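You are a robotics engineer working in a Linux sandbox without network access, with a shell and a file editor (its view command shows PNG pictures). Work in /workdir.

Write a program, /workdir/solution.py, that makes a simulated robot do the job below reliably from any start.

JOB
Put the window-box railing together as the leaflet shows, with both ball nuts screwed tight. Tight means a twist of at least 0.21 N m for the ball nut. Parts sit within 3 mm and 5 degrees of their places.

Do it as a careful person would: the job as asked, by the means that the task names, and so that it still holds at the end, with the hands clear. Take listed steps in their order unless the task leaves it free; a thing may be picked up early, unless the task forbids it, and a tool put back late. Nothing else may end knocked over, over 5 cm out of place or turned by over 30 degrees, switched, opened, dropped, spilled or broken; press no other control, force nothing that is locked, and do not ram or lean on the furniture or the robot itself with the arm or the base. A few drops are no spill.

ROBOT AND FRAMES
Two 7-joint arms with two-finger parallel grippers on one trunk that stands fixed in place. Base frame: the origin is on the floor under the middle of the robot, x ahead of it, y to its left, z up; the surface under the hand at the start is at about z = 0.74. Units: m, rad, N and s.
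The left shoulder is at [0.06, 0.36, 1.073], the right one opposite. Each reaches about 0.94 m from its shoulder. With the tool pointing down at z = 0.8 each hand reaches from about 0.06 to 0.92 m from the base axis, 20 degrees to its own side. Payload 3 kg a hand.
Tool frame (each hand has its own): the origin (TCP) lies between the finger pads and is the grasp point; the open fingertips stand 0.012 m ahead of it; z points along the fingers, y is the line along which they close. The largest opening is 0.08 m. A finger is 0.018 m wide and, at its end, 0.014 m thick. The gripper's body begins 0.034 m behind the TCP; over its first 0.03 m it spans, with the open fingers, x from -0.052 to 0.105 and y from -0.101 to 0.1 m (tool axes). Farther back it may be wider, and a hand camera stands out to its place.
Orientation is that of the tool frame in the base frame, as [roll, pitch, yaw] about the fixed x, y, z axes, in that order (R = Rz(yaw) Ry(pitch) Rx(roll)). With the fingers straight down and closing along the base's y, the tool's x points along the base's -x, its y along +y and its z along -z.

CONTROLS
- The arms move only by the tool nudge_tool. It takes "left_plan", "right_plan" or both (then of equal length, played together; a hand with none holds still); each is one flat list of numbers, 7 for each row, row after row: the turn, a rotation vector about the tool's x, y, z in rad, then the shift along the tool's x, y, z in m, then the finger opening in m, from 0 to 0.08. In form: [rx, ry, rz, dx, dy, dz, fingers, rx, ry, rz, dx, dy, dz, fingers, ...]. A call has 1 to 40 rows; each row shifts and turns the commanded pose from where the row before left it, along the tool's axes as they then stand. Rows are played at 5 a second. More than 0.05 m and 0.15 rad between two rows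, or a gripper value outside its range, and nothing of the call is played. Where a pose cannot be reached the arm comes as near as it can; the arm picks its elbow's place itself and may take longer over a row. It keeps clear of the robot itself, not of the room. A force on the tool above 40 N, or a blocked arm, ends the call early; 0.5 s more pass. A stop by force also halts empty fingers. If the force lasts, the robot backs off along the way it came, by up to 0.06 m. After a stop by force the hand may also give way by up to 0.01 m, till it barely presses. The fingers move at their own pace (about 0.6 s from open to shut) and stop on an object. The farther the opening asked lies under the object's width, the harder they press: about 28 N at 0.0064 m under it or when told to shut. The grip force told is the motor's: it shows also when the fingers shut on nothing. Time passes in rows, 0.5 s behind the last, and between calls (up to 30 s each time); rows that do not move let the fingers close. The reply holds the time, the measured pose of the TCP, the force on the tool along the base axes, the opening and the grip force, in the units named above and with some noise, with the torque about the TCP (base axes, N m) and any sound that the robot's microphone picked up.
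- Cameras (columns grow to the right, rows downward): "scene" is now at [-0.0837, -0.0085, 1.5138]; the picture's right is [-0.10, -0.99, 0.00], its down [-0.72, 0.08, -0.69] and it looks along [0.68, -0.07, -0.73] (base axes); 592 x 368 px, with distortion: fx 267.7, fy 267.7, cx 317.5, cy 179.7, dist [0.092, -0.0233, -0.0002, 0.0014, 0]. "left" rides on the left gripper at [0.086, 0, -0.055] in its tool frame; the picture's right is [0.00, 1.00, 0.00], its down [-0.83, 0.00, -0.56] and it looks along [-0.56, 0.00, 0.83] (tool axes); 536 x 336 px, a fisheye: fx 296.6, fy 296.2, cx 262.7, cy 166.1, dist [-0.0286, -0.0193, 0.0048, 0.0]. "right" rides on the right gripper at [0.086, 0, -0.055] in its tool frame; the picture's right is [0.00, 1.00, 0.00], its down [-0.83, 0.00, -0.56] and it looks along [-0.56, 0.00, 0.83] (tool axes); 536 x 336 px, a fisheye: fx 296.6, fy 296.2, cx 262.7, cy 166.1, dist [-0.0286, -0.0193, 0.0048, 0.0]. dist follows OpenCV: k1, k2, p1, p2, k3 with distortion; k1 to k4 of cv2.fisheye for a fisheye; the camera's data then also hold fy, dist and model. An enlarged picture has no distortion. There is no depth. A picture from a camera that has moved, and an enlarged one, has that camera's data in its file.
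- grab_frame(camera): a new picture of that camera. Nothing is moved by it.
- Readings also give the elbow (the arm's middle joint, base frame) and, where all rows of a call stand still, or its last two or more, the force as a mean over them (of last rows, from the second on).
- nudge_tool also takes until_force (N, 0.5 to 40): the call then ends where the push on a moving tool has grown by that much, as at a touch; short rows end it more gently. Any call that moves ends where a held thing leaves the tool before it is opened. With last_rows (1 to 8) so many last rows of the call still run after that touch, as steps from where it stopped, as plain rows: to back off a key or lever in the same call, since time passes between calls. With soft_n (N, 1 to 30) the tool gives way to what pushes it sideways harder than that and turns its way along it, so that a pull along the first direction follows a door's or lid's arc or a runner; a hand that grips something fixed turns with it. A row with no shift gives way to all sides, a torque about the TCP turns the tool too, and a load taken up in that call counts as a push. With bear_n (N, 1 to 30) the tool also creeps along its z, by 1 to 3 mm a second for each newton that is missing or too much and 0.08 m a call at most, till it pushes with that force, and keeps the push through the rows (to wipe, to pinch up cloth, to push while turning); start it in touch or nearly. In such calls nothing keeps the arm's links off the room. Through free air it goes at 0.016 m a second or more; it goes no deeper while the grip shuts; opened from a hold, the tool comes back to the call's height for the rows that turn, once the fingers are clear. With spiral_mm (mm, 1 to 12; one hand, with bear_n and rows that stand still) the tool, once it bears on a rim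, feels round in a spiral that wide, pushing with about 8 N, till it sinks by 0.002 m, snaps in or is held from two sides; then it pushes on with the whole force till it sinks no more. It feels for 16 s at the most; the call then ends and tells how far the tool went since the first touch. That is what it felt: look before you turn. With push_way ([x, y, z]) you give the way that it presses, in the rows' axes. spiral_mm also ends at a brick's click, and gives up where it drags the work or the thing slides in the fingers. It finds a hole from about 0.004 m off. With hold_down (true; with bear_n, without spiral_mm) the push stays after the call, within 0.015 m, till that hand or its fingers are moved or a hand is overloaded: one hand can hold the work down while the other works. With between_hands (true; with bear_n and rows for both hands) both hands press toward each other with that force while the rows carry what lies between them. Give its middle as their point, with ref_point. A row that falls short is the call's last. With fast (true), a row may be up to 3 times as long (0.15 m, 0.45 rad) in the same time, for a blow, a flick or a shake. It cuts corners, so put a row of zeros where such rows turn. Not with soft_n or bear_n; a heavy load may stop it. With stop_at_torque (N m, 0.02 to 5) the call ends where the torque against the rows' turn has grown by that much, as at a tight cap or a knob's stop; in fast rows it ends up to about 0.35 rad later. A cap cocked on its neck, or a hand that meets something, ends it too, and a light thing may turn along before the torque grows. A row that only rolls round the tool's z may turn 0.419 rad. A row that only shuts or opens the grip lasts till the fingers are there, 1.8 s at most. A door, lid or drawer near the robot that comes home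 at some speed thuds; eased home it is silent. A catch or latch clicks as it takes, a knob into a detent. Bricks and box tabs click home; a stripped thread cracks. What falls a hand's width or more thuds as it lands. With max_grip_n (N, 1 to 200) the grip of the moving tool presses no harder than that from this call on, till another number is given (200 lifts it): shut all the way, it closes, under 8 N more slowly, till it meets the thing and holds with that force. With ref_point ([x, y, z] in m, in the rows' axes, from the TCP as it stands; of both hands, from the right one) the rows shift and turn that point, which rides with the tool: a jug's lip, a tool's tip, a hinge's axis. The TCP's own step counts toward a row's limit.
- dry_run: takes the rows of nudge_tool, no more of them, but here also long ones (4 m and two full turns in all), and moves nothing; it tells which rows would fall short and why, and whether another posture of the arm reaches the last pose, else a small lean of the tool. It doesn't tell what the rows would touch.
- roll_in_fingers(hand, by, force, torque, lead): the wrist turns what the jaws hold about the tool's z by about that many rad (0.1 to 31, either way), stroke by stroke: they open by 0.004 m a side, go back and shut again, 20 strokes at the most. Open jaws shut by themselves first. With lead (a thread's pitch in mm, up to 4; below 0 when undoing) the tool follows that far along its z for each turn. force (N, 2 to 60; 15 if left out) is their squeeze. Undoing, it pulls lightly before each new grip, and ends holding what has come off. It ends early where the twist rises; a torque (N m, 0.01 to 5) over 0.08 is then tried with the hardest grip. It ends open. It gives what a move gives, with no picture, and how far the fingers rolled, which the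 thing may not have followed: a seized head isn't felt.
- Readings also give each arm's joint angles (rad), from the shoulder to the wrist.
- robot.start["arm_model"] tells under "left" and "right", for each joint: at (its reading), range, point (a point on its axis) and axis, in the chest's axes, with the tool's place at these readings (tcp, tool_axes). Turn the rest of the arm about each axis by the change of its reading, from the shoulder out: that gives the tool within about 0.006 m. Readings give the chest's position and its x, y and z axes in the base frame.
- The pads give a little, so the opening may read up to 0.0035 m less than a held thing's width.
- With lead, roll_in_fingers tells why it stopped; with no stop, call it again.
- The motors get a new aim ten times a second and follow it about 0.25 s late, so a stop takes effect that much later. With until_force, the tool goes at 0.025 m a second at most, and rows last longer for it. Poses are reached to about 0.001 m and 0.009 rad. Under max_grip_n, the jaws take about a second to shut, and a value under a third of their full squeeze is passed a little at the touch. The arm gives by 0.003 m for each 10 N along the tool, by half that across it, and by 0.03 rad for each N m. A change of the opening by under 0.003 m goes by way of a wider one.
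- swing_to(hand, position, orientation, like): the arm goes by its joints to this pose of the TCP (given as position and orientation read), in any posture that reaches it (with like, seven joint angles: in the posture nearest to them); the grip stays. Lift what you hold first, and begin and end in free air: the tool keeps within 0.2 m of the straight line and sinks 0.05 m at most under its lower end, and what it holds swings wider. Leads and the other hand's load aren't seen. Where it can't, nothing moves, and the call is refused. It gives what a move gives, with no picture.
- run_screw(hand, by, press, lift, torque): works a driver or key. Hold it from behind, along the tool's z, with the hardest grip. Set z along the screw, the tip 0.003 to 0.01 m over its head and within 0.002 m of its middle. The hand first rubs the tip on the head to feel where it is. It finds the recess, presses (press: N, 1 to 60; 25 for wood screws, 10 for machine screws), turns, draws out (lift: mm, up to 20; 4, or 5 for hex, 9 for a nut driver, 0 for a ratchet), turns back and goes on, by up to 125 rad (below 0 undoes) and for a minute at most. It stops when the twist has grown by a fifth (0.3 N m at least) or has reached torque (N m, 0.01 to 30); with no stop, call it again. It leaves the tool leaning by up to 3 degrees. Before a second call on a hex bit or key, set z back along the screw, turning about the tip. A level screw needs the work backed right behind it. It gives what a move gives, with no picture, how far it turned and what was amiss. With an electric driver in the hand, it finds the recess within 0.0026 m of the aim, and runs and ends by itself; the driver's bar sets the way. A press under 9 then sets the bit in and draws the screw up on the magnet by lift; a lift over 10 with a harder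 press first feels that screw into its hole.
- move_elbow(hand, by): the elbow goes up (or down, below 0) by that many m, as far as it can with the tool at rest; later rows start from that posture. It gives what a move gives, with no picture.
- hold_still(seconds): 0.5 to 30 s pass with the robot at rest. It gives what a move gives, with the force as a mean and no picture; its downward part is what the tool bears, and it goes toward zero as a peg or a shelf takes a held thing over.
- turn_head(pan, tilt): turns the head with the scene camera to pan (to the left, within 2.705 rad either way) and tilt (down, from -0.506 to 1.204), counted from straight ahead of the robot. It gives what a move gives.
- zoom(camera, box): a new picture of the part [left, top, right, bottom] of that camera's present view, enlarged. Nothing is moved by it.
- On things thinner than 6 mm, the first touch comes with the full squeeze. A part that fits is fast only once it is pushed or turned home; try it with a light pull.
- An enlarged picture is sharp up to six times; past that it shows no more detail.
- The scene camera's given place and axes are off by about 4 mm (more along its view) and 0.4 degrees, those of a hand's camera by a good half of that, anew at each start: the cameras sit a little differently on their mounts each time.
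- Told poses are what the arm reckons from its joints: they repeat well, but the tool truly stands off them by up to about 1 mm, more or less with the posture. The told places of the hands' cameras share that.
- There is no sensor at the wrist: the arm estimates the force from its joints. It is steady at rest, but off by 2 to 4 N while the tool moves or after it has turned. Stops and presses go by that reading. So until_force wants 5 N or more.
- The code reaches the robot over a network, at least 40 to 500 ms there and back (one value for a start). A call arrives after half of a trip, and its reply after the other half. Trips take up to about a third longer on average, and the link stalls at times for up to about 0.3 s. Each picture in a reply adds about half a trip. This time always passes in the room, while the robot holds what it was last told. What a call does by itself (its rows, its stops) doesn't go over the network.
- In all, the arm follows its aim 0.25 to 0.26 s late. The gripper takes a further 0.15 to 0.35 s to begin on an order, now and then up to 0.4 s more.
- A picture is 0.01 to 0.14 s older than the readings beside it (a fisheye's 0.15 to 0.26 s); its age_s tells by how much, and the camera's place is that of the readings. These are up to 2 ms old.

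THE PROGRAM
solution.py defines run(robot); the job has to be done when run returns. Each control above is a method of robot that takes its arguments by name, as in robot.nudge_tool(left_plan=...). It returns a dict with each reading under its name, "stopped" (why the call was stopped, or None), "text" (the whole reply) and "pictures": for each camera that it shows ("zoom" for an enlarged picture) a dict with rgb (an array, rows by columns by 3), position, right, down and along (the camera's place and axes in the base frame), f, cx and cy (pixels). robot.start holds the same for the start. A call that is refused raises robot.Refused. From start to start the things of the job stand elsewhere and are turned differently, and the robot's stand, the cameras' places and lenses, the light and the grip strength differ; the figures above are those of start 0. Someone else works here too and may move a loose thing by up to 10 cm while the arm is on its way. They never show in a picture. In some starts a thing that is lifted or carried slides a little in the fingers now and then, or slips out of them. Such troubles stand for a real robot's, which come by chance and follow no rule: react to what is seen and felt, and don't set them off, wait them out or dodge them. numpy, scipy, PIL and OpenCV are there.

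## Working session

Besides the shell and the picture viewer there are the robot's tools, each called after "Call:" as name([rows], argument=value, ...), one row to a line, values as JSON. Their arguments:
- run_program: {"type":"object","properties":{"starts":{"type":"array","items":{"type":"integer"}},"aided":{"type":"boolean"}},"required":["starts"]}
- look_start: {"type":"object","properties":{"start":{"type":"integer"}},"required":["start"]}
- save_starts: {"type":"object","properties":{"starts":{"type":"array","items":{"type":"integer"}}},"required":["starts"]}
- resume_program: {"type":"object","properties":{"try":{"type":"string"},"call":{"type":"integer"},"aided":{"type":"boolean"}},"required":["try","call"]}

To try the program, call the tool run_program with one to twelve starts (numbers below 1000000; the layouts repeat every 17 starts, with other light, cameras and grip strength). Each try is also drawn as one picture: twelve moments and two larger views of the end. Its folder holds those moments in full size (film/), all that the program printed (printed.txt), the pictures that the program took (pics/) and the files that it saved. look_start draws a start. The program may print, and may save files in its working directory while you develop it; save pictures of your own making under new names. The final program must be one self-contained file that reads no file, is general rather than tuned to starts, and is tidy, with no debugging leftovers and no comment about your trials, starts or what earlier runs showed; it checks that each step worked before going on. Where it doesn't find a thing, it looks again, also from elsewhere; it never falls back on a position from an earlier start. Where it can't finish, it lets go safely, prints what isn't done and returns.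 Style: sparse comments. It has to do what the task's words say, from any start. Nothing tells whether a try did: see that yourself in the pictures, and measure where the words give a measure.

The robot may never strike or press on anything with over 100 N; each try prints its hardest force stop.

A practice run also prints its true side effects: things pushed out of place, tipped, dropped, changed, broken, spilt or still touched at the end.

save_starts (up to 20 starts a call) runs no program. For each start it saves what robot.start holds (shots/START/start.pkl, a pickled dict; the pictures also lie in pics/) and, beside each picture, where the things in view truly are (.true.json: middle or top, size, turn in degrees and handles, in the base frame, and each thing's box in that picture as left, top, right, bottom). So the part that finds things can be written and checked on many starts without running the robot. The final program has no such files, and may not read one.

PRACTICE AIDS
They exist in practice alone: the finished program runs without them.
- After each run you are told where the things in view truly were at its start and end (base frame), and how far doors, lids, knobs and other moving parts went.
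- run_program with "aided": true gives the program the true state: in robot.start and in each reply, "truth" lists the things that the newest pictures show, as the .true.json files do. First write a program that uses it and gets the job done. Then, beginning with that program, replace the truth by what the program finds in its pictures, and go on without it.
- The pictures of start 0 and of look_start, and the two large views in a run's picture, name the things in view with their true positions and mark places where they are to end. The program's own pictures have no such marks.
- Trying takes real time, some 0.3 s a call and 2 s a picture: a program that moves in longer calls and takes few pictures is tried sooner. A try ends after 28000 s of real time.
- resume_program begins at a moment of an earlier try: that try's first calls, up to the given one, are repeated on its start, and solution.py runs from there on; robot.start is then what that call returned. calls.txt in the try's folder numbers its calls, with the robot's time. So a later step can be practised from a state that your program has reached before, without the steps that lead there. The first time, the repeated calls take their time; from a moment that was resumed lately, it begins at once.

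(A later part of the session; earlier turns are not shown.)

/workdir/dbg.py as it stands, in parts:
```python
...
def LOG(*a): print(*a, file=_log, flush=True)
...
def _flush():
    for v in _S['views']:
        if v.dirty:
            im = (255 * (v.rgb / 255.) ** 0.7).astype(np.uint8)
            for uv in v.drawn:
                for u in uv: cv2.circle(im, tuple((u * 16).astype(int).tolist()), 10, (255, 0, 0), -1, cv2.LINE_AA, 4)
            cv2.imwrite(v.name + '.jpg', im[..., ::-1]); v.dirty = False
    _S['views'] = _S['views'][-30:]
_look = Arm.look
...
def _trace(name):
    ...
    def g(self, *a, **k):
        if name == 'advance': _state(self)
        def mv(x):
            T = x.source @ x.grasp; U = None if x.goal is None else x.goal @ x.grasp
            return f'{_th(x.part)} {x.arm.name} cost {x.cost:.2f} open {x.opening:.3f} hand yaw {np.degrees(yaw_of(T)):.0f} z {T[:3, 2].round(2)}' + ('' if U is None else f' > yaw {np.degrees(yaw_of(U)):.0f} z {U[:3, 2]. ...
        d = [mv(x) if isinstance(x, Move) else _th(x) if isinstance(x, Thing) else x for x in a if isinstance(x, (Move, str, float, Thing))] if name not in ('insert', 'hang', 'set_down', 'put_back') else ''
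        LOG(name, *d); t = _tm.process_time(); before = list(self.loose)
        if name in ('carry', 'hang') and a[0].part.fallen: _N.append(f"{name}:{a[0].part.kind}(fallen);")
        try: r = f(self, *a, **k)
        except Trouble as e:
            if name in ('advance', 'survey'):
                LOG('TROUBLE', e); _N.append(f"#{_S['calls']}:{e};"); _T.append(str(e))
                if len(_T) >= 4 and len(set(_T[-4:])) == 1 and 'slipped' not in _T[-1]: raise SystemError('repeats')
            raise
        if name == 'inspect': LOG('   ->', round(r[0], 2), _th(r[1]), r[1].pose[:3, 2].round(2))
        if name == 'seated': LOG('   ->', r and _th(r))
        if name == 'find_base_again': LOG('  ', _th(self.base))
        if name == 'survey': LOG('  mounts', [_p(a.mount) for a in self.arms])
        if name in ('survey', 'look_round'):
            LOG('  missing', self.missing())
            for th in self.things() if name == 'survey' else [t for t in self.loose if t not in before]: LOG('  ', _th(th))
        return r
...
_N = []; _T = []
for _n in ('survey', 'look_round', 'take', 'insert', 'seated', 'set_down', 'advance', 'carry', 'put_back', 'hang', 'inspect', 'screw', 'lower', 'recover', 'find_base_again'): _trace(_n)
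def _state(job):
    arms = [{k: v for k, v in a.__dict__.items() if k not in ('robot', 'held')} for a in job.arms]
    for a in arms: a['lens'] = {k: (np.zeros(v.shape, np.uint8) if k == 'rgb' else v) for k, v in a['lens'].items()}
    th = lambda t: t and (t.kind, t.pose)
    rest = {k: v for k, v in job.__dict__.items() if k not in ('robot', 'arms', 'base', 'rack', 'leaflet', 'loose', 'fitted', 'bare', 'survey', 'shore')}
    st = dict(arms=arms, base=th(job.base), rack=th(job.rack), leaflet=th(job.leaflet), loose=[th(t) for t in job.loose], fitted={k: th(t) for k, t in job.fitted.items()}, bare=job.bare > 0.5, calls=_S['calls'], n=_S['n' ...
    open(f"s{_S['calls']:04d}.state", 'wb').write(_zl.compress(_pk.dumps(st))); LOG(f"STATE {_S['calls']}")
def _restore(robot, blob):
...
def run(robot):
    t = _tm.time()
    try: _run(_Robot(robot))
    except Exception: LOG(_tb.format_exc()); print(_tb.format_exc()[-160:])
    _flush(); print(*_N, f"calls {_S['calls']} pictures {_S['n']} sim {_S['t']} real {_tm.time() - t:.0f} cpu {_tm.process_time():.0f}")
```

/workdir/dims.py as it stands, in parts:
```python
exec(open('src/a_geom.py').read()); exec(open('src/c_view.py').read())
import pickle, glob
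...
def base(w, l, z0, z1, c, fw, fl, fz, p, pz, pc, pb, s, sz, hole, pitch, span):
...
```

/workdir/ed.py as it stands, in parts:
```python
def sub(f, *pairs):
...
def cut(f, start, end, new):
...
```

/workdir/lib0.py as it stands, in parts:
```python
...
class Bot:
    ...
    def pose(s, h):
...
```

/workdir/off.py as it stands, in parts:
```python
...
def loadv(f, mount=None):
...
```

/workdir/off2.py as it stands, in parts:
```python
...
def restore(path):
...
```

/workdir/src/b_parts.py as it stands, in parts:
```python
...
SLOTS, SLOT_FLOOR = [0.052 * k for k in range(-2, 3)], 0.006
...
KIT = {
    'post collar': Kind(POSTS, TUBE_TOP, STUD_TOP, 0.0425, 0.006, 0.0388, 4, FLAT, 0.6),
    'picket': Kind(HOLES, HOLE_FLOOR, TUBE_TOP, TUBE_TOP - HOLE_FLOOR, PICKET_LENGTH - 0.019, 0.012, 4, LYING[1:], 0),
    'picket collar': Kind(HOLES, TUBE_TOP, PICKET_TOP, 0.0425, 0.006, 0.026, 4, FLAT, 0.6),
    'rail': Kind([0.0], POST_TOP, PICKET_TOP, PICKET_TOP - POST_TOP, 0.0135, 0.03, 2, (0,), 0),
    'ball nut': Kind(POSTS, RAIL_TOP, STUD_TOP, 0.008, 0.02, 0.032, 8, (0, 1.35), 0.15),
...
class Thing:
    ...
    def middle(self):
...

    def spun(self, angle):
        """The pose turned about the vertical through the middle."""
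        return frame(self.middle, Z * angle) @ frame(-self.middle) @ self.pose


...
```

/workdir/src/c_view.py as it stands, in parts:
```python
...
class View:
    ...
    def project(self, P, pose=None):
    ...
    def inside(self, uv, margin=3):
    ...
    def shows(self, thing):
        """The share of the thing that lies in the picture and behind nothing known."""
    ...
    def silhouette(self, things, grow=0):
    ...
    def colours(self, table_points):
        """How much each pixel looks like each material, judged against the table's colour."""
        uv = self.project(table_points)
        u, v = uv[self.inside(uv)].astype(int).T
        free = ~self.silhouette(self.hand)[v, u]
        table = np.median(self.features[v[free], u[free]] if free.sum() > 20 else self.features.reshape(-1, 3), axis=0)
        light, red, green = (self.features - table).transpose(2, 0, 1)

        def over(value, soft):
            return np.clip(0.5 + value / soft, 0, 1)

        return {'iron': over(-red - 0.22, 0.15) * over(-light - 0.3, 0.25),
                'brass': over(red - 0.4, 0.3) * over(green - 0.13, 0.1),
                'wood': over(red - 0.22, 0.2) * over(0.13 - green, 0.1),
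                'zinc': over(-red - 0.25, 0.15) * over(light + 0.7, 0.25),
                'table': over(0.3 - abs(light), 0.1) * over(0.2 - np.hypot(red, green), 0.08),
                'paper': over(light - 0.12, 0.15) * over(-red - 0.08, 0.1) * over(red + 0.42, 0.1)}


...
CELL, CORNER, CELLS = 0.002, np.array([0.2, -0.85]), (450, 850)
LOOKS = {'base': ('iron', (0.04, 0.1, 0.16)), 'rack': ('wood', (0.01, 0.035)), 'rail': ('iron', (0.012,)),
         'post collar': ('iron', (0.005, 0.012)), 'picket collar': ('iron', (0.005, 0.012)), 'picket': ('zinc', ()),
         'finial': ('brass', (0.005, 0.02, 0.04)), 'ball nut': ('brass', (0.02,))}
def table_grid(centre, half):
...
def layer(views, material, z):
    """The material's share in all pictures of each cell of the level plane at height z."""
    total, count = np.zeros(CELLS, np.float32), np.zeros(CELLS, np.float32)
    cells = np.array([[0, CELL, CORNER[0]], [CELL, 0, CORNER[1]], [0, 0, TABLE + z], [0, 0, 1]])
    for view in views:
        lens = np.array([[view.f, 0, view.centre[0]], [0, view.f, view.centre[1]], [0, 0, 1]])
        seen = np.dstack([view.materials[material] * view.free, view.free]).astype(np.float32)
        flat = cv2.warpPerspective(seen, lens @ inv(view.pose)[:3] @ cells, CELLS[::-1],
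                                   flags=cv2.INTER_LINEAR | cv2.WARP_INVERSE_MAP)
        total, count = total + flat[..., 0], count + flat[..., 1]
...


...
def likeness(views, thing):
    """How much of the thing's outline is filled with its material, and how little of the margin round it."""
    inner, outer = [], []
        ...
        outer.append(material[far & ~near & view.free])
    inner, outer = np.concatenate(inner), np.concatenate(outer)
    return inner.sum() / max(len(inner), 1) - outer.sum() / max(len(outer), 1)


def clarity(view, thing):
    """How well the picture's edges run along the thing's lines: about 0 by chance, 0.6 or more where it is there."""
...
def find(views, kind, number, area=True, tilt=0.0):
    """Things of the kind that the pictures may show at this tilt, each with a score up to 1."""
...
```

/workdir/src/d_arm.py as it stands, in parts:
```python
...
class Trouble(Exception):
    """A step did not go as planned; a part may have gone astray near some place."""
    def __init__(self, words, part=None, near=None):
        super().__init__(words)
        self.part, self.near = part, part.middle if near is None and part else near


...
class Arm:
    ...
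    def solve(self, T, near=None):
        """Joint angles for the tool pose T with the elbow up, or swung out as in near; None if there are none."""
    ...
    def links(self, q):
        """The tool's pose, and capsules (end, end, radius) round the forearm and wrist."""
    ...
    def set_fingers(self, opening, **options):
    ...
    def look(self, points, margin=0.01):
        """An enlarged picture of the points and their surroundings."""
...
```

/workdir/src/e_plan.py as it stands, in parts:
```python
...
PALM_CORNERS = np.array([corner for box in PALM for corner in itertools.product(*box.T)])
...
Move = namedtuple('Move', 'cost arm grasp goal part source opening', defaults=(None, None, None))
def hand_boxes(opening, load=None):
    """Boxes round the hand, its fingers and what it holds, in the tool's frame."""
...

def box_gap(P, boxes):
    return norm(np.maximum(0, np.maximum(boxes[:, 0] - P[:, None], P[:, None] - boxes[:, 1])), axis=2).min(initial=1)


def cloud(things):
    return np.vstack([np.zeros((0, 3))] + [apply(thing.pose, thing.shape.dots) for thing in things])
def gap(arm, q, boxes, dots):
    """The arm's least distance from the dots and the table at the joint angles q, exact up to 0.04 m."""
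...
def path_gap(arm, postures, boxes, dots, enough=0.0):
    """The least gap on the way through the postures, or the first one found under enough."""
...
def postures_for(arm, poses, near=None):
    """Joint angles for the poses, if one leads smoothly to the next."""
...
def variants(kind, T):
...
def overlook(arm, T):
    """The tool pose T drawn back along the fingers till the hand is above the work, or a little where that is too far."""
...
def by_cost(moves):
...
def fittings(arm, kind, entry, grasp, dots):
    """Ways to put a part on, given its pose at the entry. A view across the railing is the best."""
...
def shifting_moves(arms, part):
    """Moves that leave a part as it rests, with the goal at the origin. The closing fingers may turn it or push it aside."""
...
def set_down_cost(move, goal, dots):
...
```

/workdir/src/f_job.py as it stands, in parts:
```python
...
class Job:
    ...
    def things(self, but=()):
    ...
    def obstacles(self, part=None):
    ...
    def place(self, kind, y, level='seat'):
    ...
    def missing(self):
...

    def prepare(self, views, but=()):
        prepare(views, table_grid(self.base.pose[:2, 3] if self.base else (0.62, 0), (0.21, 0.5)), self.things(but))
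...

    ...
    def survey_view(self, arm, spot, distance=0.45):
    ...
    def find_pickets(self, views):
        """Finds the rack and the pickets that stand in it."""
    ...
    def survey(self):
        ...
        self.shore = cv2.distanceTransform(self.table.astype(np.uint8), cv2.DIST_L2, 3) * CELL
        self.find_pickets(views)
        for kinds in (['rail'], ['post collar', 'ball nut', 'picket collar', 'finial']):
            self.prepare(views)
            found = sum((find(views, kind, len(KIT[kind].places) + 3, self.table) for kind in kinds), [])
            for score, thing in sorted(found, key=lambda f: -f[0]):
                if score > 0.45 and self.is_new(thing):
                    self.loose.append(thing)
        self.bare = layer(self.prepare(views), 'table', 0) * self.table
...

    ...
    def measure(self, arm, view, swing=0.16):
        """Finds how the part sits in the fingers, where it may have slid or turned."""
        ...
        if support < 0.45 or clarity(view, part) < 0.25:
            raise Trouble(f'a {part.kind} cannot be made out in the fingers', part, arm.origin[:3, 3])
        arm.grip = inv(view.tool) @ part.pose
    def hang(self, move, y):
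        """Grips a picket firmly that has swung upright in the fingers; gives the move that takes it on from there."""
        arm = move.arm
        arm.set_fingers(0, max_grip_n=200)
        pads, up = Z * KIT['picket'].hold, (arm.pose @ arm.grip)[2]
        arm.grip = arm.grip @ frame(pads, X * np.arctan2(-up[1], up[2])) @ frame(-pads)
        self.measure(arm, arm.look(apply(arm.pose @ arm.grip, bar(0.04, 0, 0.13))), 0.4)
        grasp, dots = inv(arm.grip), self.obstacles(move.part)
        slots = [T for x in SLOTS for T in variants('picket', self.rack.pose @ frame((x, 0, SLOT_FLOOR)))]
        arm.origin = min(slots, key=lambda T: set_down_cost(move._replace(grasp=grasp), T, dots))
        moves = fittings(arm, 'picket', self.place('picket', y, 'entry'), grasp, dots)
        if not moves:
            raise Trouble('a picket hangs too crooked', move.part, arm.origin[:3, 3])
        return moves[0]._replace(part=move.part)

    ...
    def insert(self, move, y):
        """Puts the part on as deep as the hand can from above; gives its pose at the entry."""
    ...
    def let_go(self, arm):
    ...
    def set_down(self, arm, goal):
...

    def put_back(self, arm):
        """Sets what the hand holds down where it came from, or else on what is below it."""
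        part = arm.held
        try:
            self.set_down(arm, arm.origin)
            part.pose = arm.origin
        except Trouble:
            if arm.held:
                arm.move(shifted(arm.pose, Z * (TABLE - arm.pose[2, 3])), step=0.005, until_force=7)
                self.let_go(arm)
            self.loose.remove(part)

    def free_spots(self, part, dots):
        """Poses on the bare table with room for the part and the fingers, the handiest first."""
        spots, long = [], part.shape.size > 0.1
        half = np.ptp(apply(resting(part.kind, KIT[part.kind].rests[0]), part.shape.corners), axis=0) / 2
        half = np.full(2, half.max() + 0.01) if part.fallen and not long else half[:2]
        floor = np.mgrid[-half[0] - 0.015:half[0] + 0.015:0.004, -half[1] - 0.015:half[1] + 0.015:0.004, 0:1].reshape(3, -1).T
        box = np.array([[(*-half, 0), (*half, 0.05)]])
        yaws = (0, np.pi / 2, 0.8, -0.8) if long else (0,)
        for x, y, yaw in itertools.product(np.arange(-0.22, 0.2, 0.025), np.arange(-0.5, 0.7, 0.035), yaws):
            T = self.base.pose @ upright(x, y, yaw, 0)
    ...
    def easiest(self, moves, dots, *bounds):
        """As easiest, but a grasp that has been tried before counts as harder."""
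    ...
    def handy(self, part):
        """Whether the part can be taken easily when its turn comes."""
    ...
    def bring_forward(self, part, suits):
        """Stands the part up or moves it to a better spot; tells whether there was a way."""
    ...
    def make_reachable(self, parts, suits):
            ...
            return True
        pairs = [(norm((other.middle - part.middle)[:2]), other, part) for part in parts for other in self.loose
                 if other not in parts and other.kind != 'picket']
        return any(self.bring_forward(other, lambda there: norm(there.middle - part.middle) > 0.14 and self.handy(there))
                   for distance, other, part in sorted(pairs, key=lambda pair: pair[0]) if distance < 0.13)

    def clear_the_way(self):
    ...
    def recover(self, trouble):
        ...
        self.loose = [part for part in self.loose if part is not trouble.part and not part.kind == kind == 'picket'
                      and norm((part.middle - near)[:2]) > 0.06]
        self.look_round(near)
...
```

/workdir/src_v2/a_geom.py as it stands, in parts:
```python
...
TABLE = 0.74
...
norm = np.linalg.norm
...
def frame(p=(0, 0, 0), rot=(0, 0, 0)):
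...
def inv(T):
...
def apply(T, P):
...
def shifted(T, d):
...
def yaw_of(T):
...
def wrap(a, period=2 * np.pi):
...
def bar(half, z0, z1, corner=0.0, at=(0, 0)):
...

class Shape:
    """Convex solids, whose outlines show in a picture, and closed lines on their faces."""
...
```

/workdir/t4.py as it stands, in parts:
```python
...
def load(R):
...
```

View /tmp/m.png

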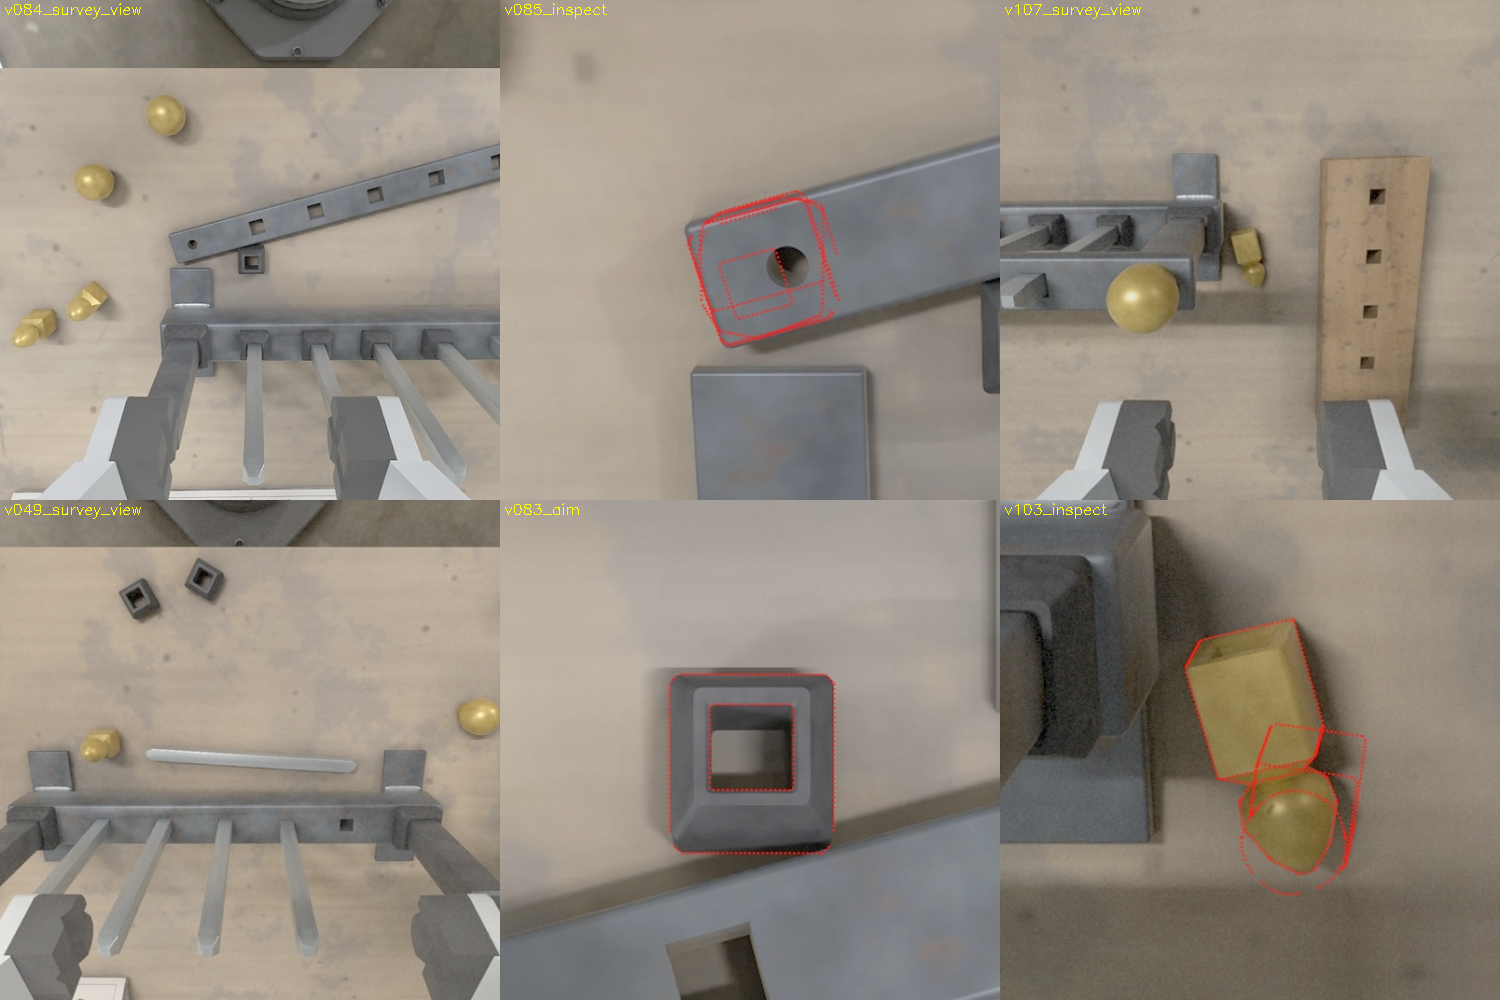

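```bash
cd /workdir && cat > t27.py <<'E'
from t20 import *
job = restore('runs/027_start25/s0679.state')
part = [p for p in job.loose if p.kind == 'finial'][0]
dots = job.obstacles(part)
ms = shifting_moves(job.arms, part)
rows = []
for m in ms:
    T = m.source @ m.grasp; a = m.arm
    p1 = postures_for(a, [T])
    if p1:
        g = gap(a, p1[0], hand_boxes(m.opening + 0.01), dots)
        if g > -0.001:
            p3 = postures_for(a, [T, overlook(a, T)])
            rows.append((g, a.name[0], round(m.cost, 2), T[:3, 3].round(3), round(np.degrees(yaw_of(T))), T[:3, 2].round(2), round(m.opening,3), p3 and round(path_gap(a, p3, hand_boxes(m.opening + 0.01), dots),4)))
for r in sorted(rows, key=lambda r: -r[0])[:25]: print(r)
print(len(easiest(ms, dots, np.inf, 0.3)))
E
python3 t27.py
```

```text
(np.float64(0.0), 'l', np.float64(2.17), array([0.67 , 0.144, 0.757]), 13, array([ 0.73,  0.17, -0.66]), np.float64(0.056), np.float64(0.0))
(np.float64(0.0), 'l', np.float64(1.43), array([0.69 , 0.131, 0.757]), 13, array([-0.51, -0.12, -0.85]), np.float64(0.022), np.float64(0.0))
(np.float64(0.0), 'l', np.float64(2.32), array([0.686, 0.148, 0.757]), 13, array([-0.51, -0.12, -0.85]), np.float64(0.056), np.float64(0.0))
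(np.float64(0.0), 'l', np.float64(1.88), array([0.663, 0.125, 0.757]), 13, array([ 0.73,  0.17, -0.66]), np.float64(0.022), np.float64(0.0))
(np.float64(0.0), 'l', np.float64(2.77), array([0.667, 0.108, 0.757]), 13, array([ 0.73,  0.17, -0.66]), np.float64(0.056), np.float64(0.0))
(np.float64(0.0), 'l', np.float64(2.54), array([0.66 , 0.141, 0.757]), 13, array([ 0.63,  0.15, -0.76]), np.float64(0.056), np.float64(0.0))
(np.float64(0.0), 'r', np.float64(2.87), array([0.66 , 0.141, 0.757]), 13, array([ 0.73,  0.17, -0.66]), np.float64(0.056), np.float64(0.0))
(np.float64(0.0), 'l', np.float64(2.77), array([0.66 , 0.141, 0.757]), 13, array([ 0.73,  0.17, -0.66]), np.float64(0.056), np.float64(0.0))
(np.float64(0.0), 'l', np.float64(2.17), array([0.69 , 0.131, 0.757]), 28, array([-0.46, -0.25, -0.85]), np.float64(0.041), np.float64(0.0))
(np.float64(0.0), 'l', np.float64(2.32), array([0.682, 0.146, 0.757]), 28, array([-0.46, -0.25, -0.85]), np.float64(0.056), np.float64(0.0))
(np.float64(0.0), 'l', np.float64(2.88), array([0.656, 0.139, 0.757]), 28, array([ 0.66,  0.36, -0.66]), np.float64(0.068), np.float64(0.0))
(np.float64(0.0), 'l', np.float64(1.62), array([0.679, 0.129, 0.757]), 43, array([-0.38, -0.36, -0.85]), np.float64(0.047), np.float64(0.0))
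(np.float64(0.0), 'l', np.float64(1.84), array([0.667, 0.142, 0.757]), 43, array([-0.38, -0.36, -0.85]), np.float64(0.069), np.float64(0.0))
(np.float64(0.0), 'l', np.float64(2.33), array([0.689, 0.132, 0.757]), 43, array([-0.38, -0.36, -0.85]), np.float64(0.058), np.float64(0.0))
(np.float64(0.0), 'l', np.float64(2.33), array([0.678, 0.144, 0.757]), 43, array([-0.38, -0.36, -0.85]), np.float64(0.058), np.float64(0.0))
(np.float64(0.0), 'l', np.float64(1.7), array([0.678, 0.13 , 0.757]), 58, array([-0.27, -0.44, -0.85]), np.float64(0.055), np.float64(0.0))
(np.float64(0.0), 'l', np.float64(2.36), array([0.675, 0.141, 0.757]), 58, array([-0.27, -0.44, -0.85]), np.float64(0.061), np.float64(0.0))
(np.float64(0.0), 'l', np.float64(2.41), array([0.672, 0.137, 0.757]), 73, array([-0.15, -0.5 , -0.85]), np.float64(0.065), np.float64(0.0))
(np.float64(0.0), 'l', np.float64(1.37), array([0.676, 0.129, 0.756]), 133, array([ 0.2 , -0.22, -0.96]), np.float64(0.059), np.float64(0.0))
(np.float64(0.0), 'r', np.float64(1.85), array([0.676, 0.129, 0.757]), 133, array([ 0.36, -0.38, -0.85]), np.float64(0.059), np.float64(0.0))
(np.float64(0.0), 'r', np.float64(2.51), array([0.674, 0.12 , 0.757]), 133, array([ 0.36, -0.38, -0.85]), np.float64(0.065), np.float64(0.0))
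(np.float64(0.0), 'l', np.float64(2.08), array([0.666, 0.126, 0.756]), 133, array([ 0.2 , -0.22, -0.96]), np.float64(0.07), np.float64(-0.0002))
(np.float64(0.0), 'r', np.float64(2.55), array([0.665, 0.127, 0.757]), 133, array([ 0.36, -0.38, -0.85]), np.float64(0.07), np.float64(0.0))
(np.float64(0.0), 'r', np.float64(1.8), array([0.675, 0.129, 0.757]), 148, array([ 0.44, -0.27, -0.85]), np.float64(0.055), np.float64(0.0))
(np.float64(0.0), 'l', np.float64(1.7), array([0.675, 0.129, 0.757]), 148, array([ 0.44, -0.27, -0.85]), np.float64(0.055), None)
0
```

```bash
cd /workdir && cat >> t20.py <<'E'
def blame(job, m, spare=0.01):
    T = m.source @ m.grasp; a = m.arm; q = a.solve(T)
    if q is None: return 'unreach'
    boxes = hand_boxes(m.opening + spare); out = []
    for t in job.things([m.part]):
        d = cloud([t]); P = apply(inv(T), d)
        for i, b in enumerate(boxes):
            g = box_gap(P, b[None])
            if g < 0.003: out.append(f'{t.kind}:b{i}')
        for i, (p0, p1, r) in enumerate(a.links(q)[1]):
            P = d - p0; al = np.clip(P @ (p1 - p0) / ((p1 - p0) @ (p1 - p0)), 0, 1); g = norm(P - al[:, None] * (p1 - p0), axis=1).min() - r - 0.01
            if g < 0.003: out.append(f'{t.kind}:c{i}({g:.3f})')
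    g = apply(T, PALM_CORNERS)[:, 2].min() - TABLE - 0.002
    if g < 0.003: out.append(f'table({g:.3f})')
    return sorted(set(out))
E
cat > t27.py <<'E'
from t20 import *
job = restore('runs/027_start25/s0679.state')
part = [p for p in job.loose if p.kind == 'finial'][0]
ms = shifting_moves(job.arms, part)
for m in ms:
    T = m.source @ m.grasp
    if m.arm.name == 'left' and abs(abs(wrap(yaw_of(T) - np.radians(13))) - np.pi/2) < 0.1 and norm(T[:2,3]-part.middle[:2]) < 0.006:
        print(round(np.degrees(yaw_of(T))), T[:3, 2].round(2), round(m.opening,3), blame(job, m))
E
python3 t27.py
```

```text
103 [ 0. -0. -1.] 0.056 ['ball nut:c2(-0.001)', 'ball nut:c3(-0.010)', 'ball nut:c4(-0.017)', 'ball nut:c5(-0.013)', 'base:b1', 'base:b12', 'base:c4(-0.003)', 'base:c5(-0.014)', 'post collar:b0', 'rail:c3(-0.004)', 'rail:c4(-0.013)', 'rail:c5(-0.022)']
103 [ 0.03 -0.15 -0.99] 0.056 ['ball nut:c2(-0.007)', 'ball nut:c3(-0.012)', 'base:c5(0.002)', 'post collar:b0', 'rail:c3(-0.002)', 'rail:c5(-0.004)']
103 [-0.03  0.15 -0.99] 0.056 ['ball nut:c2(-0.001)', 'ball nut:c3(-0.021)', 'ball nut:c4(-0.038)', 'ball nut:c5(-0.027)', 'base:b0', 'base:b1', 'base:b11', 'base:b12', 'base:b6', 'base:c3(-0.007)', 'base:c4(-0.022)', 'base:c5(-0.026)', 'post collar:b0', 'post collar:b12', 'rail:c3(-0.013)', 'rail:c4(-0.026)', 'rail:c5(-0.031)']
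103 [ 0.07 -0.29 -0.96] 0.056 ['ball nut:c2(-0.020)', 'ball nut:c3(-0.025)', 'base:c2(-0.003)', 'base:c3(-0.008)', 'rack:b3', 'rack:b4', 'rail:c2(-0.000)', 'rail:c3(-0.006)']
103 [-0.07  0.29 -0.96] 0.056 ['ball nut:c2(-0.001)', 'ball nut:c3(-0.039)', 'ball nut:c4(-0.054)', 'ball nut:c5(-0.024)', 'base:b0', 'base:b1', 'base:b11', 'base:b12', 'base:b6', 'base:c3(-0.023)', 'base:c4(-0.036)', 'base:c5(-0.026)', 'picket:c3(0.003)', 'post collar:b0', 'post collar:b12', 'rail:c2(0.002)', 'rail:c3(-0.021)', 'rail:c4(-0.027)', 'rail:c5(-0.026)']
103 [ 0.09 -0.4  -0.91] 0.056 ['ball nut:c2(-0.024)', 'ball nut:c3(-0.029)', 'base:c2(-0.004)', 'base:c3(-0.009)', 'rack:b3', 'rack:b4', 'rail:c2(0.000)', 'rail:c3(-0.006)']
103 [-0.09  0.4  -0.91] 0.056 ['ball nut:c3(-0.054)', 'ball nut:c4(-0.061)', 'ball nut:c5(-0.012)', 'base:b0', 'base:b1', 'base:b10', 'base:b11', 'base:b12', 'base:b6', 'base:c3(-0.034)', 'base:c4(-0.040)', 'base:c5(-0.022)', 'picket:c2(-0.001)', 'picket:c3(-0.014)', 'picket:c4(-0.012)', 'picket:c5(-0.003)', 'post collar:b0', 'post collar:b12', 'rail:c2(-0.005)', 'rail:c3(-0.025)', 'rail:c4(-0.030)', 'rail:c5(-0.021)']
103 [ 0.12 -0.51 -0.85] 0.056 ['ball nut:c2(-0.009)', 'ball nut:c3(-0.014)', 'rack:b3', 'rack:b4']
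103 [-0.12  0.51 -0.85] 0.056 ['ball nut:c3(-0.059)', 'ball nut:c4(-0.057)', 'base:b0', 'base:b1', 'base:b10', 'base:b11', 'base:b12', 'base:b6', 'base:c3(-0.038)', 'base:c4(-0.036)', 'base:c5(-0.017)', 'finial:c2(0.001)', 'finial:c3(-0.004)', 'picket:c2(-0.008)', 'picket:c3(-0.034)', 'picket:c3(0.002)', 'picket:c4(-0.028)', 'picket:c5(-0.004)', 'post collar:b0', 'post collar:b1', 'post collar:b12', 'rail:c2(-0.013)', 'rail:c3(-0.033)', 'rail:c4(-0.034)', 'rail:c5(-0.015)']
103 [-0.15  0.63 -0.76] 0.056 ['ball nut:c3(-0.042)', 'ball nut:c4(-0.036)', 'base:b0', 'base:b1', 'base:b10', 'base:b11', 'base:b12', 'base:c3(-0.026)', 'base:c4(-0.021)', 'base:c5(-0.007)', 'finial:c2(-0.016)', 'finial:c3(-0.028)', 'finial:c4(-0.010)', 'finial:c5(0.002)', 'picket:b1', 'picket:c2(-0.008)', 'picket:c2(-0.010)', 'picket:c3(-0.020)', 'picket:c3(-0.059)', 'picket:c4(-0.001)', 'picket:c4(-0.046)', 'picket:c5(-0.004)', 'post collar:b0', 'post collar:b1', 'post collar:b12', 'rail:c2(-0.022)', 'rail:c3(-0.046)', 'rail:c4(-0.040)', 'rail:c5(-0.007)']
103 [-0.17  0.73 -0.66] 0.056 ['ball nut:c3(-0.013)', 'ball nut:c4(-0.006)', 'base:b0', 'base:b1', 'base:b10', 'base:b11', 'base:b12', 'base:b2', 'base:c3(-0.001)', 'finial:c2(-0.019)', 'finial:c2(0.002)', 'finial:c3(-0.003)', 'finial:c3(-0.052)', 'finial:c4(-0.030)', 'picket collar:b1', 'picket:b0', 'picket:b1', 'picket:b6', 'picket:c2(-0.021)', 'picket:c3(-0.043)', 'picket:c3(-0.058)', 'picket:c3(0.001)', 'picket:c4(-0.021)', 'picket:c4(-0.054)', 'picket:c5(-0.003)', 'post collar:b0', 'post collar:b1', 'post collar:b12', 'rail:c2(-0.028)', 'rail:c3(-0.064)', 'rail:c4(-0.049)']
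103 [ 0. -0. -1.] 0.067 ['ball nut:c3(-0.005)', 'ball nut:c4(-0.020)', 'ball nut:c5(-0.018)', 'base:b1', 'base:b11', 'base:b12', 'base:c4(-0.006)', 'base:c5(-0.019)', 'post collar:b0', 'rail:c3(-0.000)', 'rail:c4(-0.015)', 'rail:c5(-0.027)']
103 [ 0.03 -0.15 -0.99] 0.067 ['ball nut:c2(-0.001)', 'ball nut:c3(-0.006)', 'base:b10', 'base:c5(-0.001)', 'post collar:b0', 'rail:c3(0.002)', 'rail:c5(-0.006)']
103 [-0.03  0.15 -0.99] 0.067 ['ball nut:c3(-0.017)', 'ball nut:c4(-0.041)', 'ball nut:c5(-0.033)', 'base:b0', 'base:b1', 'base:b10', 'base:b11', 'base:b12', 'base:b6', 'base:c3(-0.002)', 'base:c4(-0.026)', 'base:c5(-0.032)', 'post collar:b0', 'post collar:b12', 'rail:c3(-0.009)', 'rail:c4(-0.027)', 'rail:c5(-0.037)']
103 [ 0. -0. -1.] 0.067 ['ball nut:c2(-0.007)', 'ball nut:c3(-0.015)', 'ball nut:c4(-0.014)', 'ball nut:c5(-0.008)', 'base:b1', 'base:b12', 'base:c3(-0.001)', 'base:c4(0.000)', 'base:c5(-0.010)', 'post collar:b0', 'rail:c3(-0.009)', 'rail:c4(-0.010)', 'rail:c5(-0.018)']
103 [ 0.03 -0.15 -0.99] 0.067 ['ball nut:c2(-0.012)', 'ball nut:c3(-0.017)', 'base:c3(-0.002)', 'post collar:b0', 'rail:c2(0.001)', 'rail:c3(-0.006)', 'rail:c5(-0.000)']
103 [-0.03  0.15 -0.99] 0.067 ['ball nut:c2(-0.007)', 'ball nut:c3(-0.026)', 'ball nut:c4(-0.034)', 'ball nut:c5(-0.021)', 'base:b0', 'base:b1', 'base:b11', 'base:b12', 'base:b6', 'base:c3(-0.011)', 'base:c4(-0.019)', 'base:c5(-0.020)', 'post collar:b0', 'post collar:b12', 'rail:c2(0.002)', 'rail:c3(-0.017)', 'rail:c4(-0.023)', 'rail:c5(-0.025)']
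-77 [-0.  0. -1.] 0.056 unreach
-77 [-0.03  0.15 -0.99] 0.056 unreach
-77 [ 0.03 -0.15 -0.99] 0.056 ['ball nut:c2(-0.007)', 'ball nut:c3(-0.012)', 'base:c5(0.002)', 'post collar:b0', 'rail:c3(-0.002)', 'rail:c5(-0.004)']
-77 [-0.07  0.29 -0.96] 0.056 unreach
-77 [ 0.07 -0.29 -0.96] 0.056 ['ball nut:c2(-0.020)', 'ball nut:c3(-0.025)', 'base:c2(-0.003)', 'base:c3(-0.008)', 'rail:c2(-0.000)', 'rail:c3(-0.006)']
-77 [-0.09  0.4  -0.91] 0.056 unreach
-77 [ 0.09 -0.4  -0.91] 0.056 ['ball nut:c2(-0.024)', 'ball nut:c3(-0.029)', 'base:c2(-0.004)', 'base:c3(-0.009)', 'rack:b2', 'rail:c2(0.000)', 'rail:c3(-0.006)']
-77 [-0.12  0.51 -0.85] 0.056 unreach
-77 [ 0.12 -0.51 -0.85] 0.056 ['ball nut:c2(-0.009)', 'ball nut:c3(-0.014)', 'rack:b2']
-77 [ 0.15 -0.63 -0.76] 0.056 ['rack:b0', 'rack:b2']
-77 [ 0.17 -0.73 -0.66] 0.056 ['rack:b0', 'rack:b1', 'rack:b2']
-77 [-0.  0. -1.] 0.067 unreach
-77 [-0.03  0.15 -0.99] 0.067 unreach
-77 [ 0.03 -0.15 -0.99] 0.067 ['ball nut:c2(-0.001)', 'ball nut:c3(-0.006)', 'base:b7', 'base:c5(-0.001)', 'post collar:b0', 'rail:c3(0.002)', 'rail:c5(-0.006)']
-77 [-0.  0. -1.] 0.067 unreach
-77 [-0.03  0.15 -0.99] 0.067 unreach
-77 [ 0.03 -0.15 -0.99] 0.067 ['ball nut:c2(-0.012)', 'ball nut:c3(-0.017)', 'base:c3(-0.002)', 'post collar:b0', 'rail:c2(0.001)', 'rail:c3(-0.006)', 'rail:c5(-0.000)']
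```

```bash
cd /workdir && cp -r src src_v3 && cat > /tmp/e.py <<'E'
import sys; sys.path.insert(0, '/workdir')
from ed import *
sub('src/b_parts.py', ("""    def spun(self, angle):""", """    def distance(self, P):
        return box_gap(apply(inv(self.pose), np.atleast_2d(P)), self.shape.bounds)

    def spun(self, angle):"""))
sub('src/e_plan.py', ("""def box_gap(P, boxes):
    return norm(np.maximum(0, np.maximum(boxes[:, 0] - P[:, None], P[:, None] - boxes[:, 1])), axis=2).min(initial=1)


""", ""))
sub('src/a_geom.py', ("""class Shape:""", """def box_gap(P, boxes):
    return norm(np.maximum(0, np.maximum(boxes[:, 0] - P[:, None], P[:, None] - boxes[:, 1])), axis=2).min(initial=1)


class Shape:"""))
sub('src/c_view.py', ("""            return np.clip(0.5 + value / soft, 0, 1)""", """            return np.clip(0.5 + value / soft, 0, 1).astype(np.float16)"""),
    ("inner, outer = np.concatenate(inner), np.concatenate(outer)", "inner, outer = np.concatenate(inner, dtype=float), np.concatenate(outer, dtype=float)"),
    ("seen = np.dstack([view.materials[material] * view.free, view.free]).astype(np.float32)", "seen = np.dstack([view.materials[material].astype(np.float32) * view.free, view.free])"))
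sub('src/d_arm.py', ("""        self.part, self.near = part, part.middle if near is None and part else near
""", """        self.part, self.spot = part, near

    @property
    def near(self):
        return self.part.middle if self.spot is None and self.part else self.spot
"""))
sub('src/f_job.py',
 ("""        self.find_pickets(views)
        self.prepare(views)
        found = [f for kind, count in self.missing().items() for tilt in KIT[kind].rests
                 for f in find(views, kind, count + 2, self.table, tilt)]
        tried = []
        for score, thing in sorted(found, key=lambda f: -f[0]):
""", """        self.loose = [part for part in self.loose if not self.is_gone(views[-1], part)]
        self.find_pickets(views)
        self.prepare(views)
        found = [f for kind, count in self.missing().items() for tilt in KIT[kind].rests
                 for f in find(views, kind, count + 2, self.table, tilt)]
        tried = []
        for score, thing in sorted(found, key=lambda f: (f[1].kind != 'rail', -f[0])):
"""),
 ("""    def prepare(self, views, but=()):""", """    def is_gone(self, view, part):
        self.prepare([view], [part])
        return part.kind != 'picket' and view.shows(part) > 0.5 and likeness([view], part) < 0.2

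    def prepare(self, views, but=()):"""),
 ("""raise Trouble(f'a {part.kind} cannot be made out in the fingers', part, arm.origin[:3, 3])""", """raise Trouble(f'a {part.kind} cannot be made out in the fingers', part)"""),
 ("""        \"\"\"Grips a picket firmly that has swung upright in the fingers; gives the move that takes it on from there.\"\"\"
        arm = move.arm
        arm.set_fingers(0, max_grip_n=200)
""", """        \"\"\"Lets a picket swing upright in the fingers and grips it firmly; gives the move that takes it on from there.\"\"\"
        arm = move.arm
        for force in (5, 200):
            arm.set_fingers(0, max_grip_n=force)
"""),
 ("""        self.measure(arm, arm.look(apply(arm.pose @ arm.grip, bar(0.04, 0, 0.13))), 0.4)
        grasp, dots = inv(arm.grip), self.obstacles(move.part)
        slots = [T for x in SLOTS for T in variants('picket', self.rack.pose @ frame((x, 0, SLOT_FLOOR)))]
        arm.origin = min(slots, key=lambda T: set_down_cost(move._replace(grasp=grasp), T, dots))
        moves = fittings(arm, 'picket', self.place('picket', y, 'entry'), grasp, dots)
        if not moves:
            raise Trouble('a picket hangs too crooked', move.part, arm.origin[:3, 3])
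""", """        self.measure(arm, arm.look(apply(arm.pose @ arm.grip, bar(0.07, 0, 0.13))), 0.7)
        moves = fittings(arm, 'picket', self.place('picket', y, 'entry'), inv(arm.grip), self.obstacles(move.part))
        if not moves:
            raise Trouble('a picket hangs too crooked', move.part)
"""),
 ("""        pairs = [(norm((other.middle - part.middle)[:2]), other, part) for part in parts for other in self.loose
                 if other not in parts and other.kind != 'picket']
        return any(self.bring_forward(other, lambda there: norm(there.middle - part.middle) > 0.14 and self.handy(there))
                   for distance, other, part in sorted(pairs, key=lambda pair: pair[0]) if distance < 0.13)
""", """        pairs = [(other.distance(cloud([part])), other, part) for part in parts for other in self.loose
                 if other not in parts and other.kind != 'picket']
        return any(self.bring_forward(other, lambda there: there.distance(cloud([part])) > 0.11 and self.handy(there))
                   for distance, other, part in sorted(pairs, key=lambda pair: pair[0]) if distance < 0.1)
"""),
 ("""                      and norm((part.middle - near)[:2]) > 0.06]""", """                      and part.distance((*near[:2], TABLE)) > 0.045]"""),
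)
cut('src/f_job.py', "    def put_back(self, arm):", "    def free_spots(", '''    def put_back(self, arm):
        """Sets what the hand holds down where it came from, a picket also in the rack, or else on what is below it."""
        part, dots, axis = arm.held, self.obstacles(arm.held), (arm.pose @ arm.grip)[:3, 2]
        slots = [Thing('picket', self.rack.pose @ frame((x, 0, SLOT_FLOOR))) for x in SLOTS if self.rack and part.kind == 'picket']
        others = cloud([other for other in self.loose if other is not part])
        goals = [arm.origin] + [T for slot in slots if slot.distance(others) > 0.005 for T in variants('picket', slot.pose)]
        move = Move(0, arm, inv(arm.grip), None, opening=arm.width + 0.019)
        moves = by_cost(move._replace(goal=T, cost=set_down_cost(move, T, dots) + norm((T - arm.origin)[:3, 3]))
                        for T in goals if T[:3, 2] @ axis > 0.4)
        try:
            if not moves:
                raise Trouble(f'there is no place for a {part.kind}')
            self.set_down(arm, moves[0].goal)
            part.pose = moves[0].goal
        except Trouble:
            if arm.held:
                arm.move(shifted(arm.pose, Z * (TABLE - arm.pose[2, 3])), step=0.005, until_force=7)
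                self.let_go(arm)
            self.loose.remove(part)

''')
sub('dbg.py', ("_S['views'] = _S['views'][-30:]", "_S['views'] = _S['views'][-3:]"),
    ("""cpu {_tm.process_time():.0f}")""", """cpu {_tm.process_time():.0f} rss {__import__('resource').getrusage(0).ru_maxrss >> 10}")"""),
    ("""LOG(f"STATE {_S['calls']}")""", """LOG(f"STATE {_S['calls']} rss {__import__('resource').getrusage(0).ru_maxrss >> 10}")"""),
    ("        if name == 'seated': LOG", "        if name == 'is_gone' and r: LOG('   -> GONE'); _N.append(f'gone:{a[1].kind};')\n        if name == 'seated': LOG"),
    ("        LOG(name, *d); t =", "        (name == 'is_gone' or LOG(name, *d)); t ="),
    ("'recover', 'find_base_again'): _trace", "'recover', 'find_base_again', 'is_gone'): _trace"))
E
cat ed.py; python3 /tmp/e.py && python3 mk.py && cat > t28.py <<'E'
from off2 import *
import resource
# likeness of known parts in look-round views
vals = {}
for f in sorted(glob.glob('runs/027_start*/v*survey_view.pkl')):
    v = loadv(f)
    if int(v.name[1:4]) < 22: continue
    th = [Thing(*t) for t in v.z['things']]; base = th[0]
    for p in th:
        if p.kind in KIT and p.kind != 'picket' and p.pose[2, 3] < 0.775 and p.kind != v.z['held']:
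            prepare([v], table_grid(base.pose[:2, 3], (0.21, 0.5)), [t for t in th if t is not p])
            if v.shows(p) > 0.5:
                l = likeness([v], p); vals.setdefault(p.kind, []).append(l)
                if l < 0.35: print(f, p.kind, p.middle.round(3), round(v.shows(p), 2), round(l, 2))
for k, l in vals.items(): print(k, len(l), np.percentile(l, [0, 5, 25, 50]).round(2))
print(resource.getrusage(0).ru_maxrss >> 10)
E
time python3 t28.py
```

```text
def sub(f, *pairs):
    f = '/workdir/' + f; s = open(f).read()
    for a, b in pairs:
        assert s.count(a) == 1, (s.count(a), a)
        s = s.replace(a, b)
    open(f, 'w').write(s)
def cut(f, start, end, new):
    f = '/workdir/' + f; s = open(f).read(); assert s.count(start) == 1, (s.count(start), start)
    a = s.index(start); b = s.index(end, a + 1) if end else len(s)
    open(f, 'w').write(s[:a] + new + s[b:])
runs/027_start18/v045_survey_view.pkl rail [0.494 0.134 0.747] 0.73 0.31
runs/027_start20/v038_survey_view.pkl rail [ 0.447 -0.001  0.747] 0.71 0.26
runs/027_start23/v042_survey_view.pkl rail [0.402 0.165 0.747] 0.63 0.2
runs/027_start23/v044_survey_view.pkl rail [0.402 0.165 0.747] 0.85 0.27
runs/027_start23/v051_survey_view.pkl rail [0.402 0.165 0.747] 0.56 0.2
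runs/027_start23/v053_survey_view.pkl rail [0.402 0.165 0.747] 0.63 0.2
runs/027_start23/v055_survey_view.pkl rail [0.402 0.165 0.747] 0.85 0.28
runs/027_start23/v062_survey_view.pkl rail [0.402 0.165 0.747] 0.56 0.2
runs/027_start28/v061_survey_view.pkl rail [0.453 0.002 0.747] 0.53 0.03
runs/027_start28/v084_survey_view.pkl rail [0.453 0.002 0.747] 0.79 0.08
runs/027_start28/v087_survey_view.pkl rail [0.453 0.002 0.747] 0.65 0.11
runs/027_start28/v090_survey_view.pkl rail [0.453 0.002 0.747] 0.65 0.11
runs/027_start28/v100_survey_view.pkl picket collar [ 0.507 -0.177  0.748] 1.0 -0.0
runs/027_start28/v104_survey_view.pkl picket collar [ 0.507 -0.177  0.748] 1.0 0.0
runs/027_start28/v108_survey_view.pkl picket collar [ 0.507 -0.177  0.748] 1.0 -0.0
runs/027_start28/v112_survey_view.pkl picket collar [ 0.507 -0.177  0.748] 1.0 0.0
runs/027_start28/v127_survey_view.pkl picket collar [ 0.507 -0.177  0.748] 1.0 0.0
runs/027_start28/v130_survey_view.pkl picket collar [ 0.507 -0.177  0.748] 1.0 0.0
runs/027_start28/v133_survey_view.pkl picket collar [ 0.507 -0.177  0.748] 1.0 0.0
rail 17 [0.03 0.07 0.2  0.26]
finial 81 [0.75 0.79 0.83 0.86]
picket collar 33 [-0.    0.    0.65  0.7 ]
ball nut 33 [0.87 0.88 0.89 0.9 ]
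114
real	0m29.790s
user	0m29.319s
sys	0m0.239s
```

```bash
cd /workdir && cat > t29.py <<'E'
from off2 import *
import random
fs = sorted(glob.glob('runs/02[2-7]_start*/v*survey_view.pkl')); random.seed(1)
rows = []
for run in sorted(set(os.path.dirname(f) for f in fs)):
    sts = sorted(glob.glob(run + '/s0*.state'))
    if not sts: continue
    try: job = restore(sts[0])
    except Exception as e: continue
    rail = [p for p in job.loose if p.kind == 'rail']
    if not rail or not os.path.exists(run + '/v001_survey_view.pkl'): continue
    p = rail[0]; out = []
    for f in [f for f in fs if f.startswith(run + '/') and int(os.path.basename(f)[1:4]) < 19]:
        z = pickle.load(open(f, 'rb'))
        v = loadv(f, [a for a in job.arms if a.name == z['hand']][0].mount)
        prepare([v], table_grid(job.base.pose[:2, 3], (0.21, 0.5)), job.things([p]))
        if v.shows(p) > 0.5:
            body = v.silhouette([(p.shape, p.pose)]) & v.free
            uv = v.project(table_grid(job.base.pose[:2, 3], (0.21, 0.5))); u, w = uv[v.inside(uv)].astype(int).T
            table = np.median(v.features[w, u], axis=0)
            d = np.median(v.features[body], axis=0) - table
            out.append(f'like {likeness([v], p):.2f} cl {clarity(v, p):.2f} L{d[0]:.2f} R{d[1]:.2f}')
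    print(run[5:], out)
E
time python3 t29.py
```

```text
022_start0 ['like 0.90 cl 0.82 L-0.58 R-0.56', 'like 0.61 cl 0.78 L-0.35 R-0.52']
022_start12 ['like 0.71 cl 0.78 L-0.39 R-0.51']
022_start14 ['like 0.75 cl 0.82 L-0.41 R-0.50']
022_start15 ['like 0.60 cl 0.81 L-0.38 R-0.52']
022_start16 ['like 0.62 cl 0.76 L-0.40 R-0.53']
022_start4 ['like 0.57 cl 0.78 L-0.33 R-0.52']
022_start5 ['like 0.64 cl 0.82 L-0.37 R-0.51']
022_start9 ['like 0.67 cl 0.81 L-0.37 R-0.53']
027_start18 ['like 0.78 cl 0.84 L-0.43 R-0.53']
027_start19 ['like 0.77 cl 0.81 L-0.44 R-0.52']
027_start20 ['like 0.66 cl 0.75 L-0.36 R-0.52']
027_start22 ['like 0.56 cl 0.76 L-0.34 R-0.51']
027_start23 ['like 0.56 cl 0.81 L-0.34 R-0.53']
027_start24 ['like 0.69 cl 0.82 L-0.39 R-0.52']
027_start25 ['like 0.79 cl 0.78 L-0.45 R-0.52']
027_start27 ['like 0.86 cl 0.72 L-0.60 R-0.53', 'like 0.68 cl 0.83 L-0.37 R-0.51']
027_start28 ['like 0.75 cl 0.80 L-0.41 R-0.53']
027_start30 ['like 0.90 cl 0.77 L-0.59 R-0.56', 'like 0.62 cl 0.76 L-0.41 R-0.53', 'like 0.81 cl 0.80 L-0.59 R-0.47', 'like 0.58 cl 0.79 L-0.36 R-0.56']
027_start31 ['like 0.77 cl 0.81 L-0.41 R-0.51']
027_start32 ['like 0.61 cl 0.78 L-0.38 R-0.53']
real	0m9.913s
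user	0m9.533s
sys	0m0.206s
```

```bash
cd /workdir && cat > /tmp/e.py <<'E'
import sys; sys.path.insert(0, '/workdir')
from ed import *
sub('src/c_view.py', ("""                'brass': over(red""", """                'shiny iron': over(-red - 0.3, 0.15) * over(-light - 0.05, 0.15),
                'brass': over(red"""), ("'rail': ('iron', (0.012,)),\n", "'rail': ('shiny iron', (0.012,)),\n"))
E
python3 /tmp/e.py; python3 t29.py | cut -c1-120 | head -30; python3 t28.py | grep -v "collar \["
```

```text
022_start0 ['like 0.85 cl 0.82 L-0.58 R-0.56', 'like 0.85 cl 0.78 L-0.35 R-0.52']
022_start12 ['like 0.86 cl 0.78 L-0.39 R-0.51']
022_start14 ['like 0.80 cl 0.82 L-0.41 R-0.50']
022_start15 ['like 0.85 cl 0.81 L-0.38 R-0.52']
022_start16 ['like 0.85 cl 0.76 L-0.40 R-0.53']
022_start4 ['like 0.86 cl 0.78 L-0.33 R-0.52']
022_start5 ['like 0.85 cl 0.82 L-0.37 R-0.51']
022_start9 ['like 0.84 cl 0.81 L-0.37 R-0.53']
027_start18 ['like 0.89 cl 0.84 L-0.43 R-0.53']
027_start19 ['like 0.84 cl 0.81 L-0.44 R-0.52']
027_start20 ['like 0.85 cl 0.75 L-0.36 R-0.52']
027_start22 ['like 0.85 cl 0.76 L-0.34 R-0.51']
027_start23 ['like 0.87 cl 0.81 L-0.34 R-0.53']
027_start24 ['like 0.83 cl 0.82 L-0.39 R-0.52']
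027_start25 ['like 0.85 cl 0.78 L-0.45 R-0.52']
027_start27 ['like 0.81 cl 0.72 L-0.60 R-0.53', 'like 0.84 cl 0.83 L-0.37 R-0.51']
027_start28 ['like 0.84 cl 0.80 L-0.41 R-0.53']
027_start30 ['like 0.85 cl 0.77 L-0.59 R-0.56', 'like 0.82 cl 0.76 L-0.41 R-0.53', 'like 0.77 cl 0.80 L-0.59 R-0.47', 'l
027_start31 ['like 0.83 cl 0.81 L-0.41 R-0.51']
027_start32 ['like 0.84 cl 0.78 L-0.38 R-0.53']
runs/027_start28/v061_survey_view.pkl rail [0.453 0.002 0.747] 0.53 0.06
runs/027_start28/v084_survey_view.pkl rail [0.453 0.002 0.747] 0.79 0.07
runs/027_start28/v087_survey_view.pkl rail [0.453 0.002 0.747] 0.65 0.11
runs/027_start28/v090_survey_view.pkl rail [0.453 0.002 0.747] 0.65 0.11
rail 17 [0.06 0.07 0.44 0.51]
finial 81 [0.75 0.79 0.83 0.86]
picket collar 33 [-0.    0.    0.65  0.7 ]
ball nut 33 [0.87 0.88 0.89 0.9 ]
115
```

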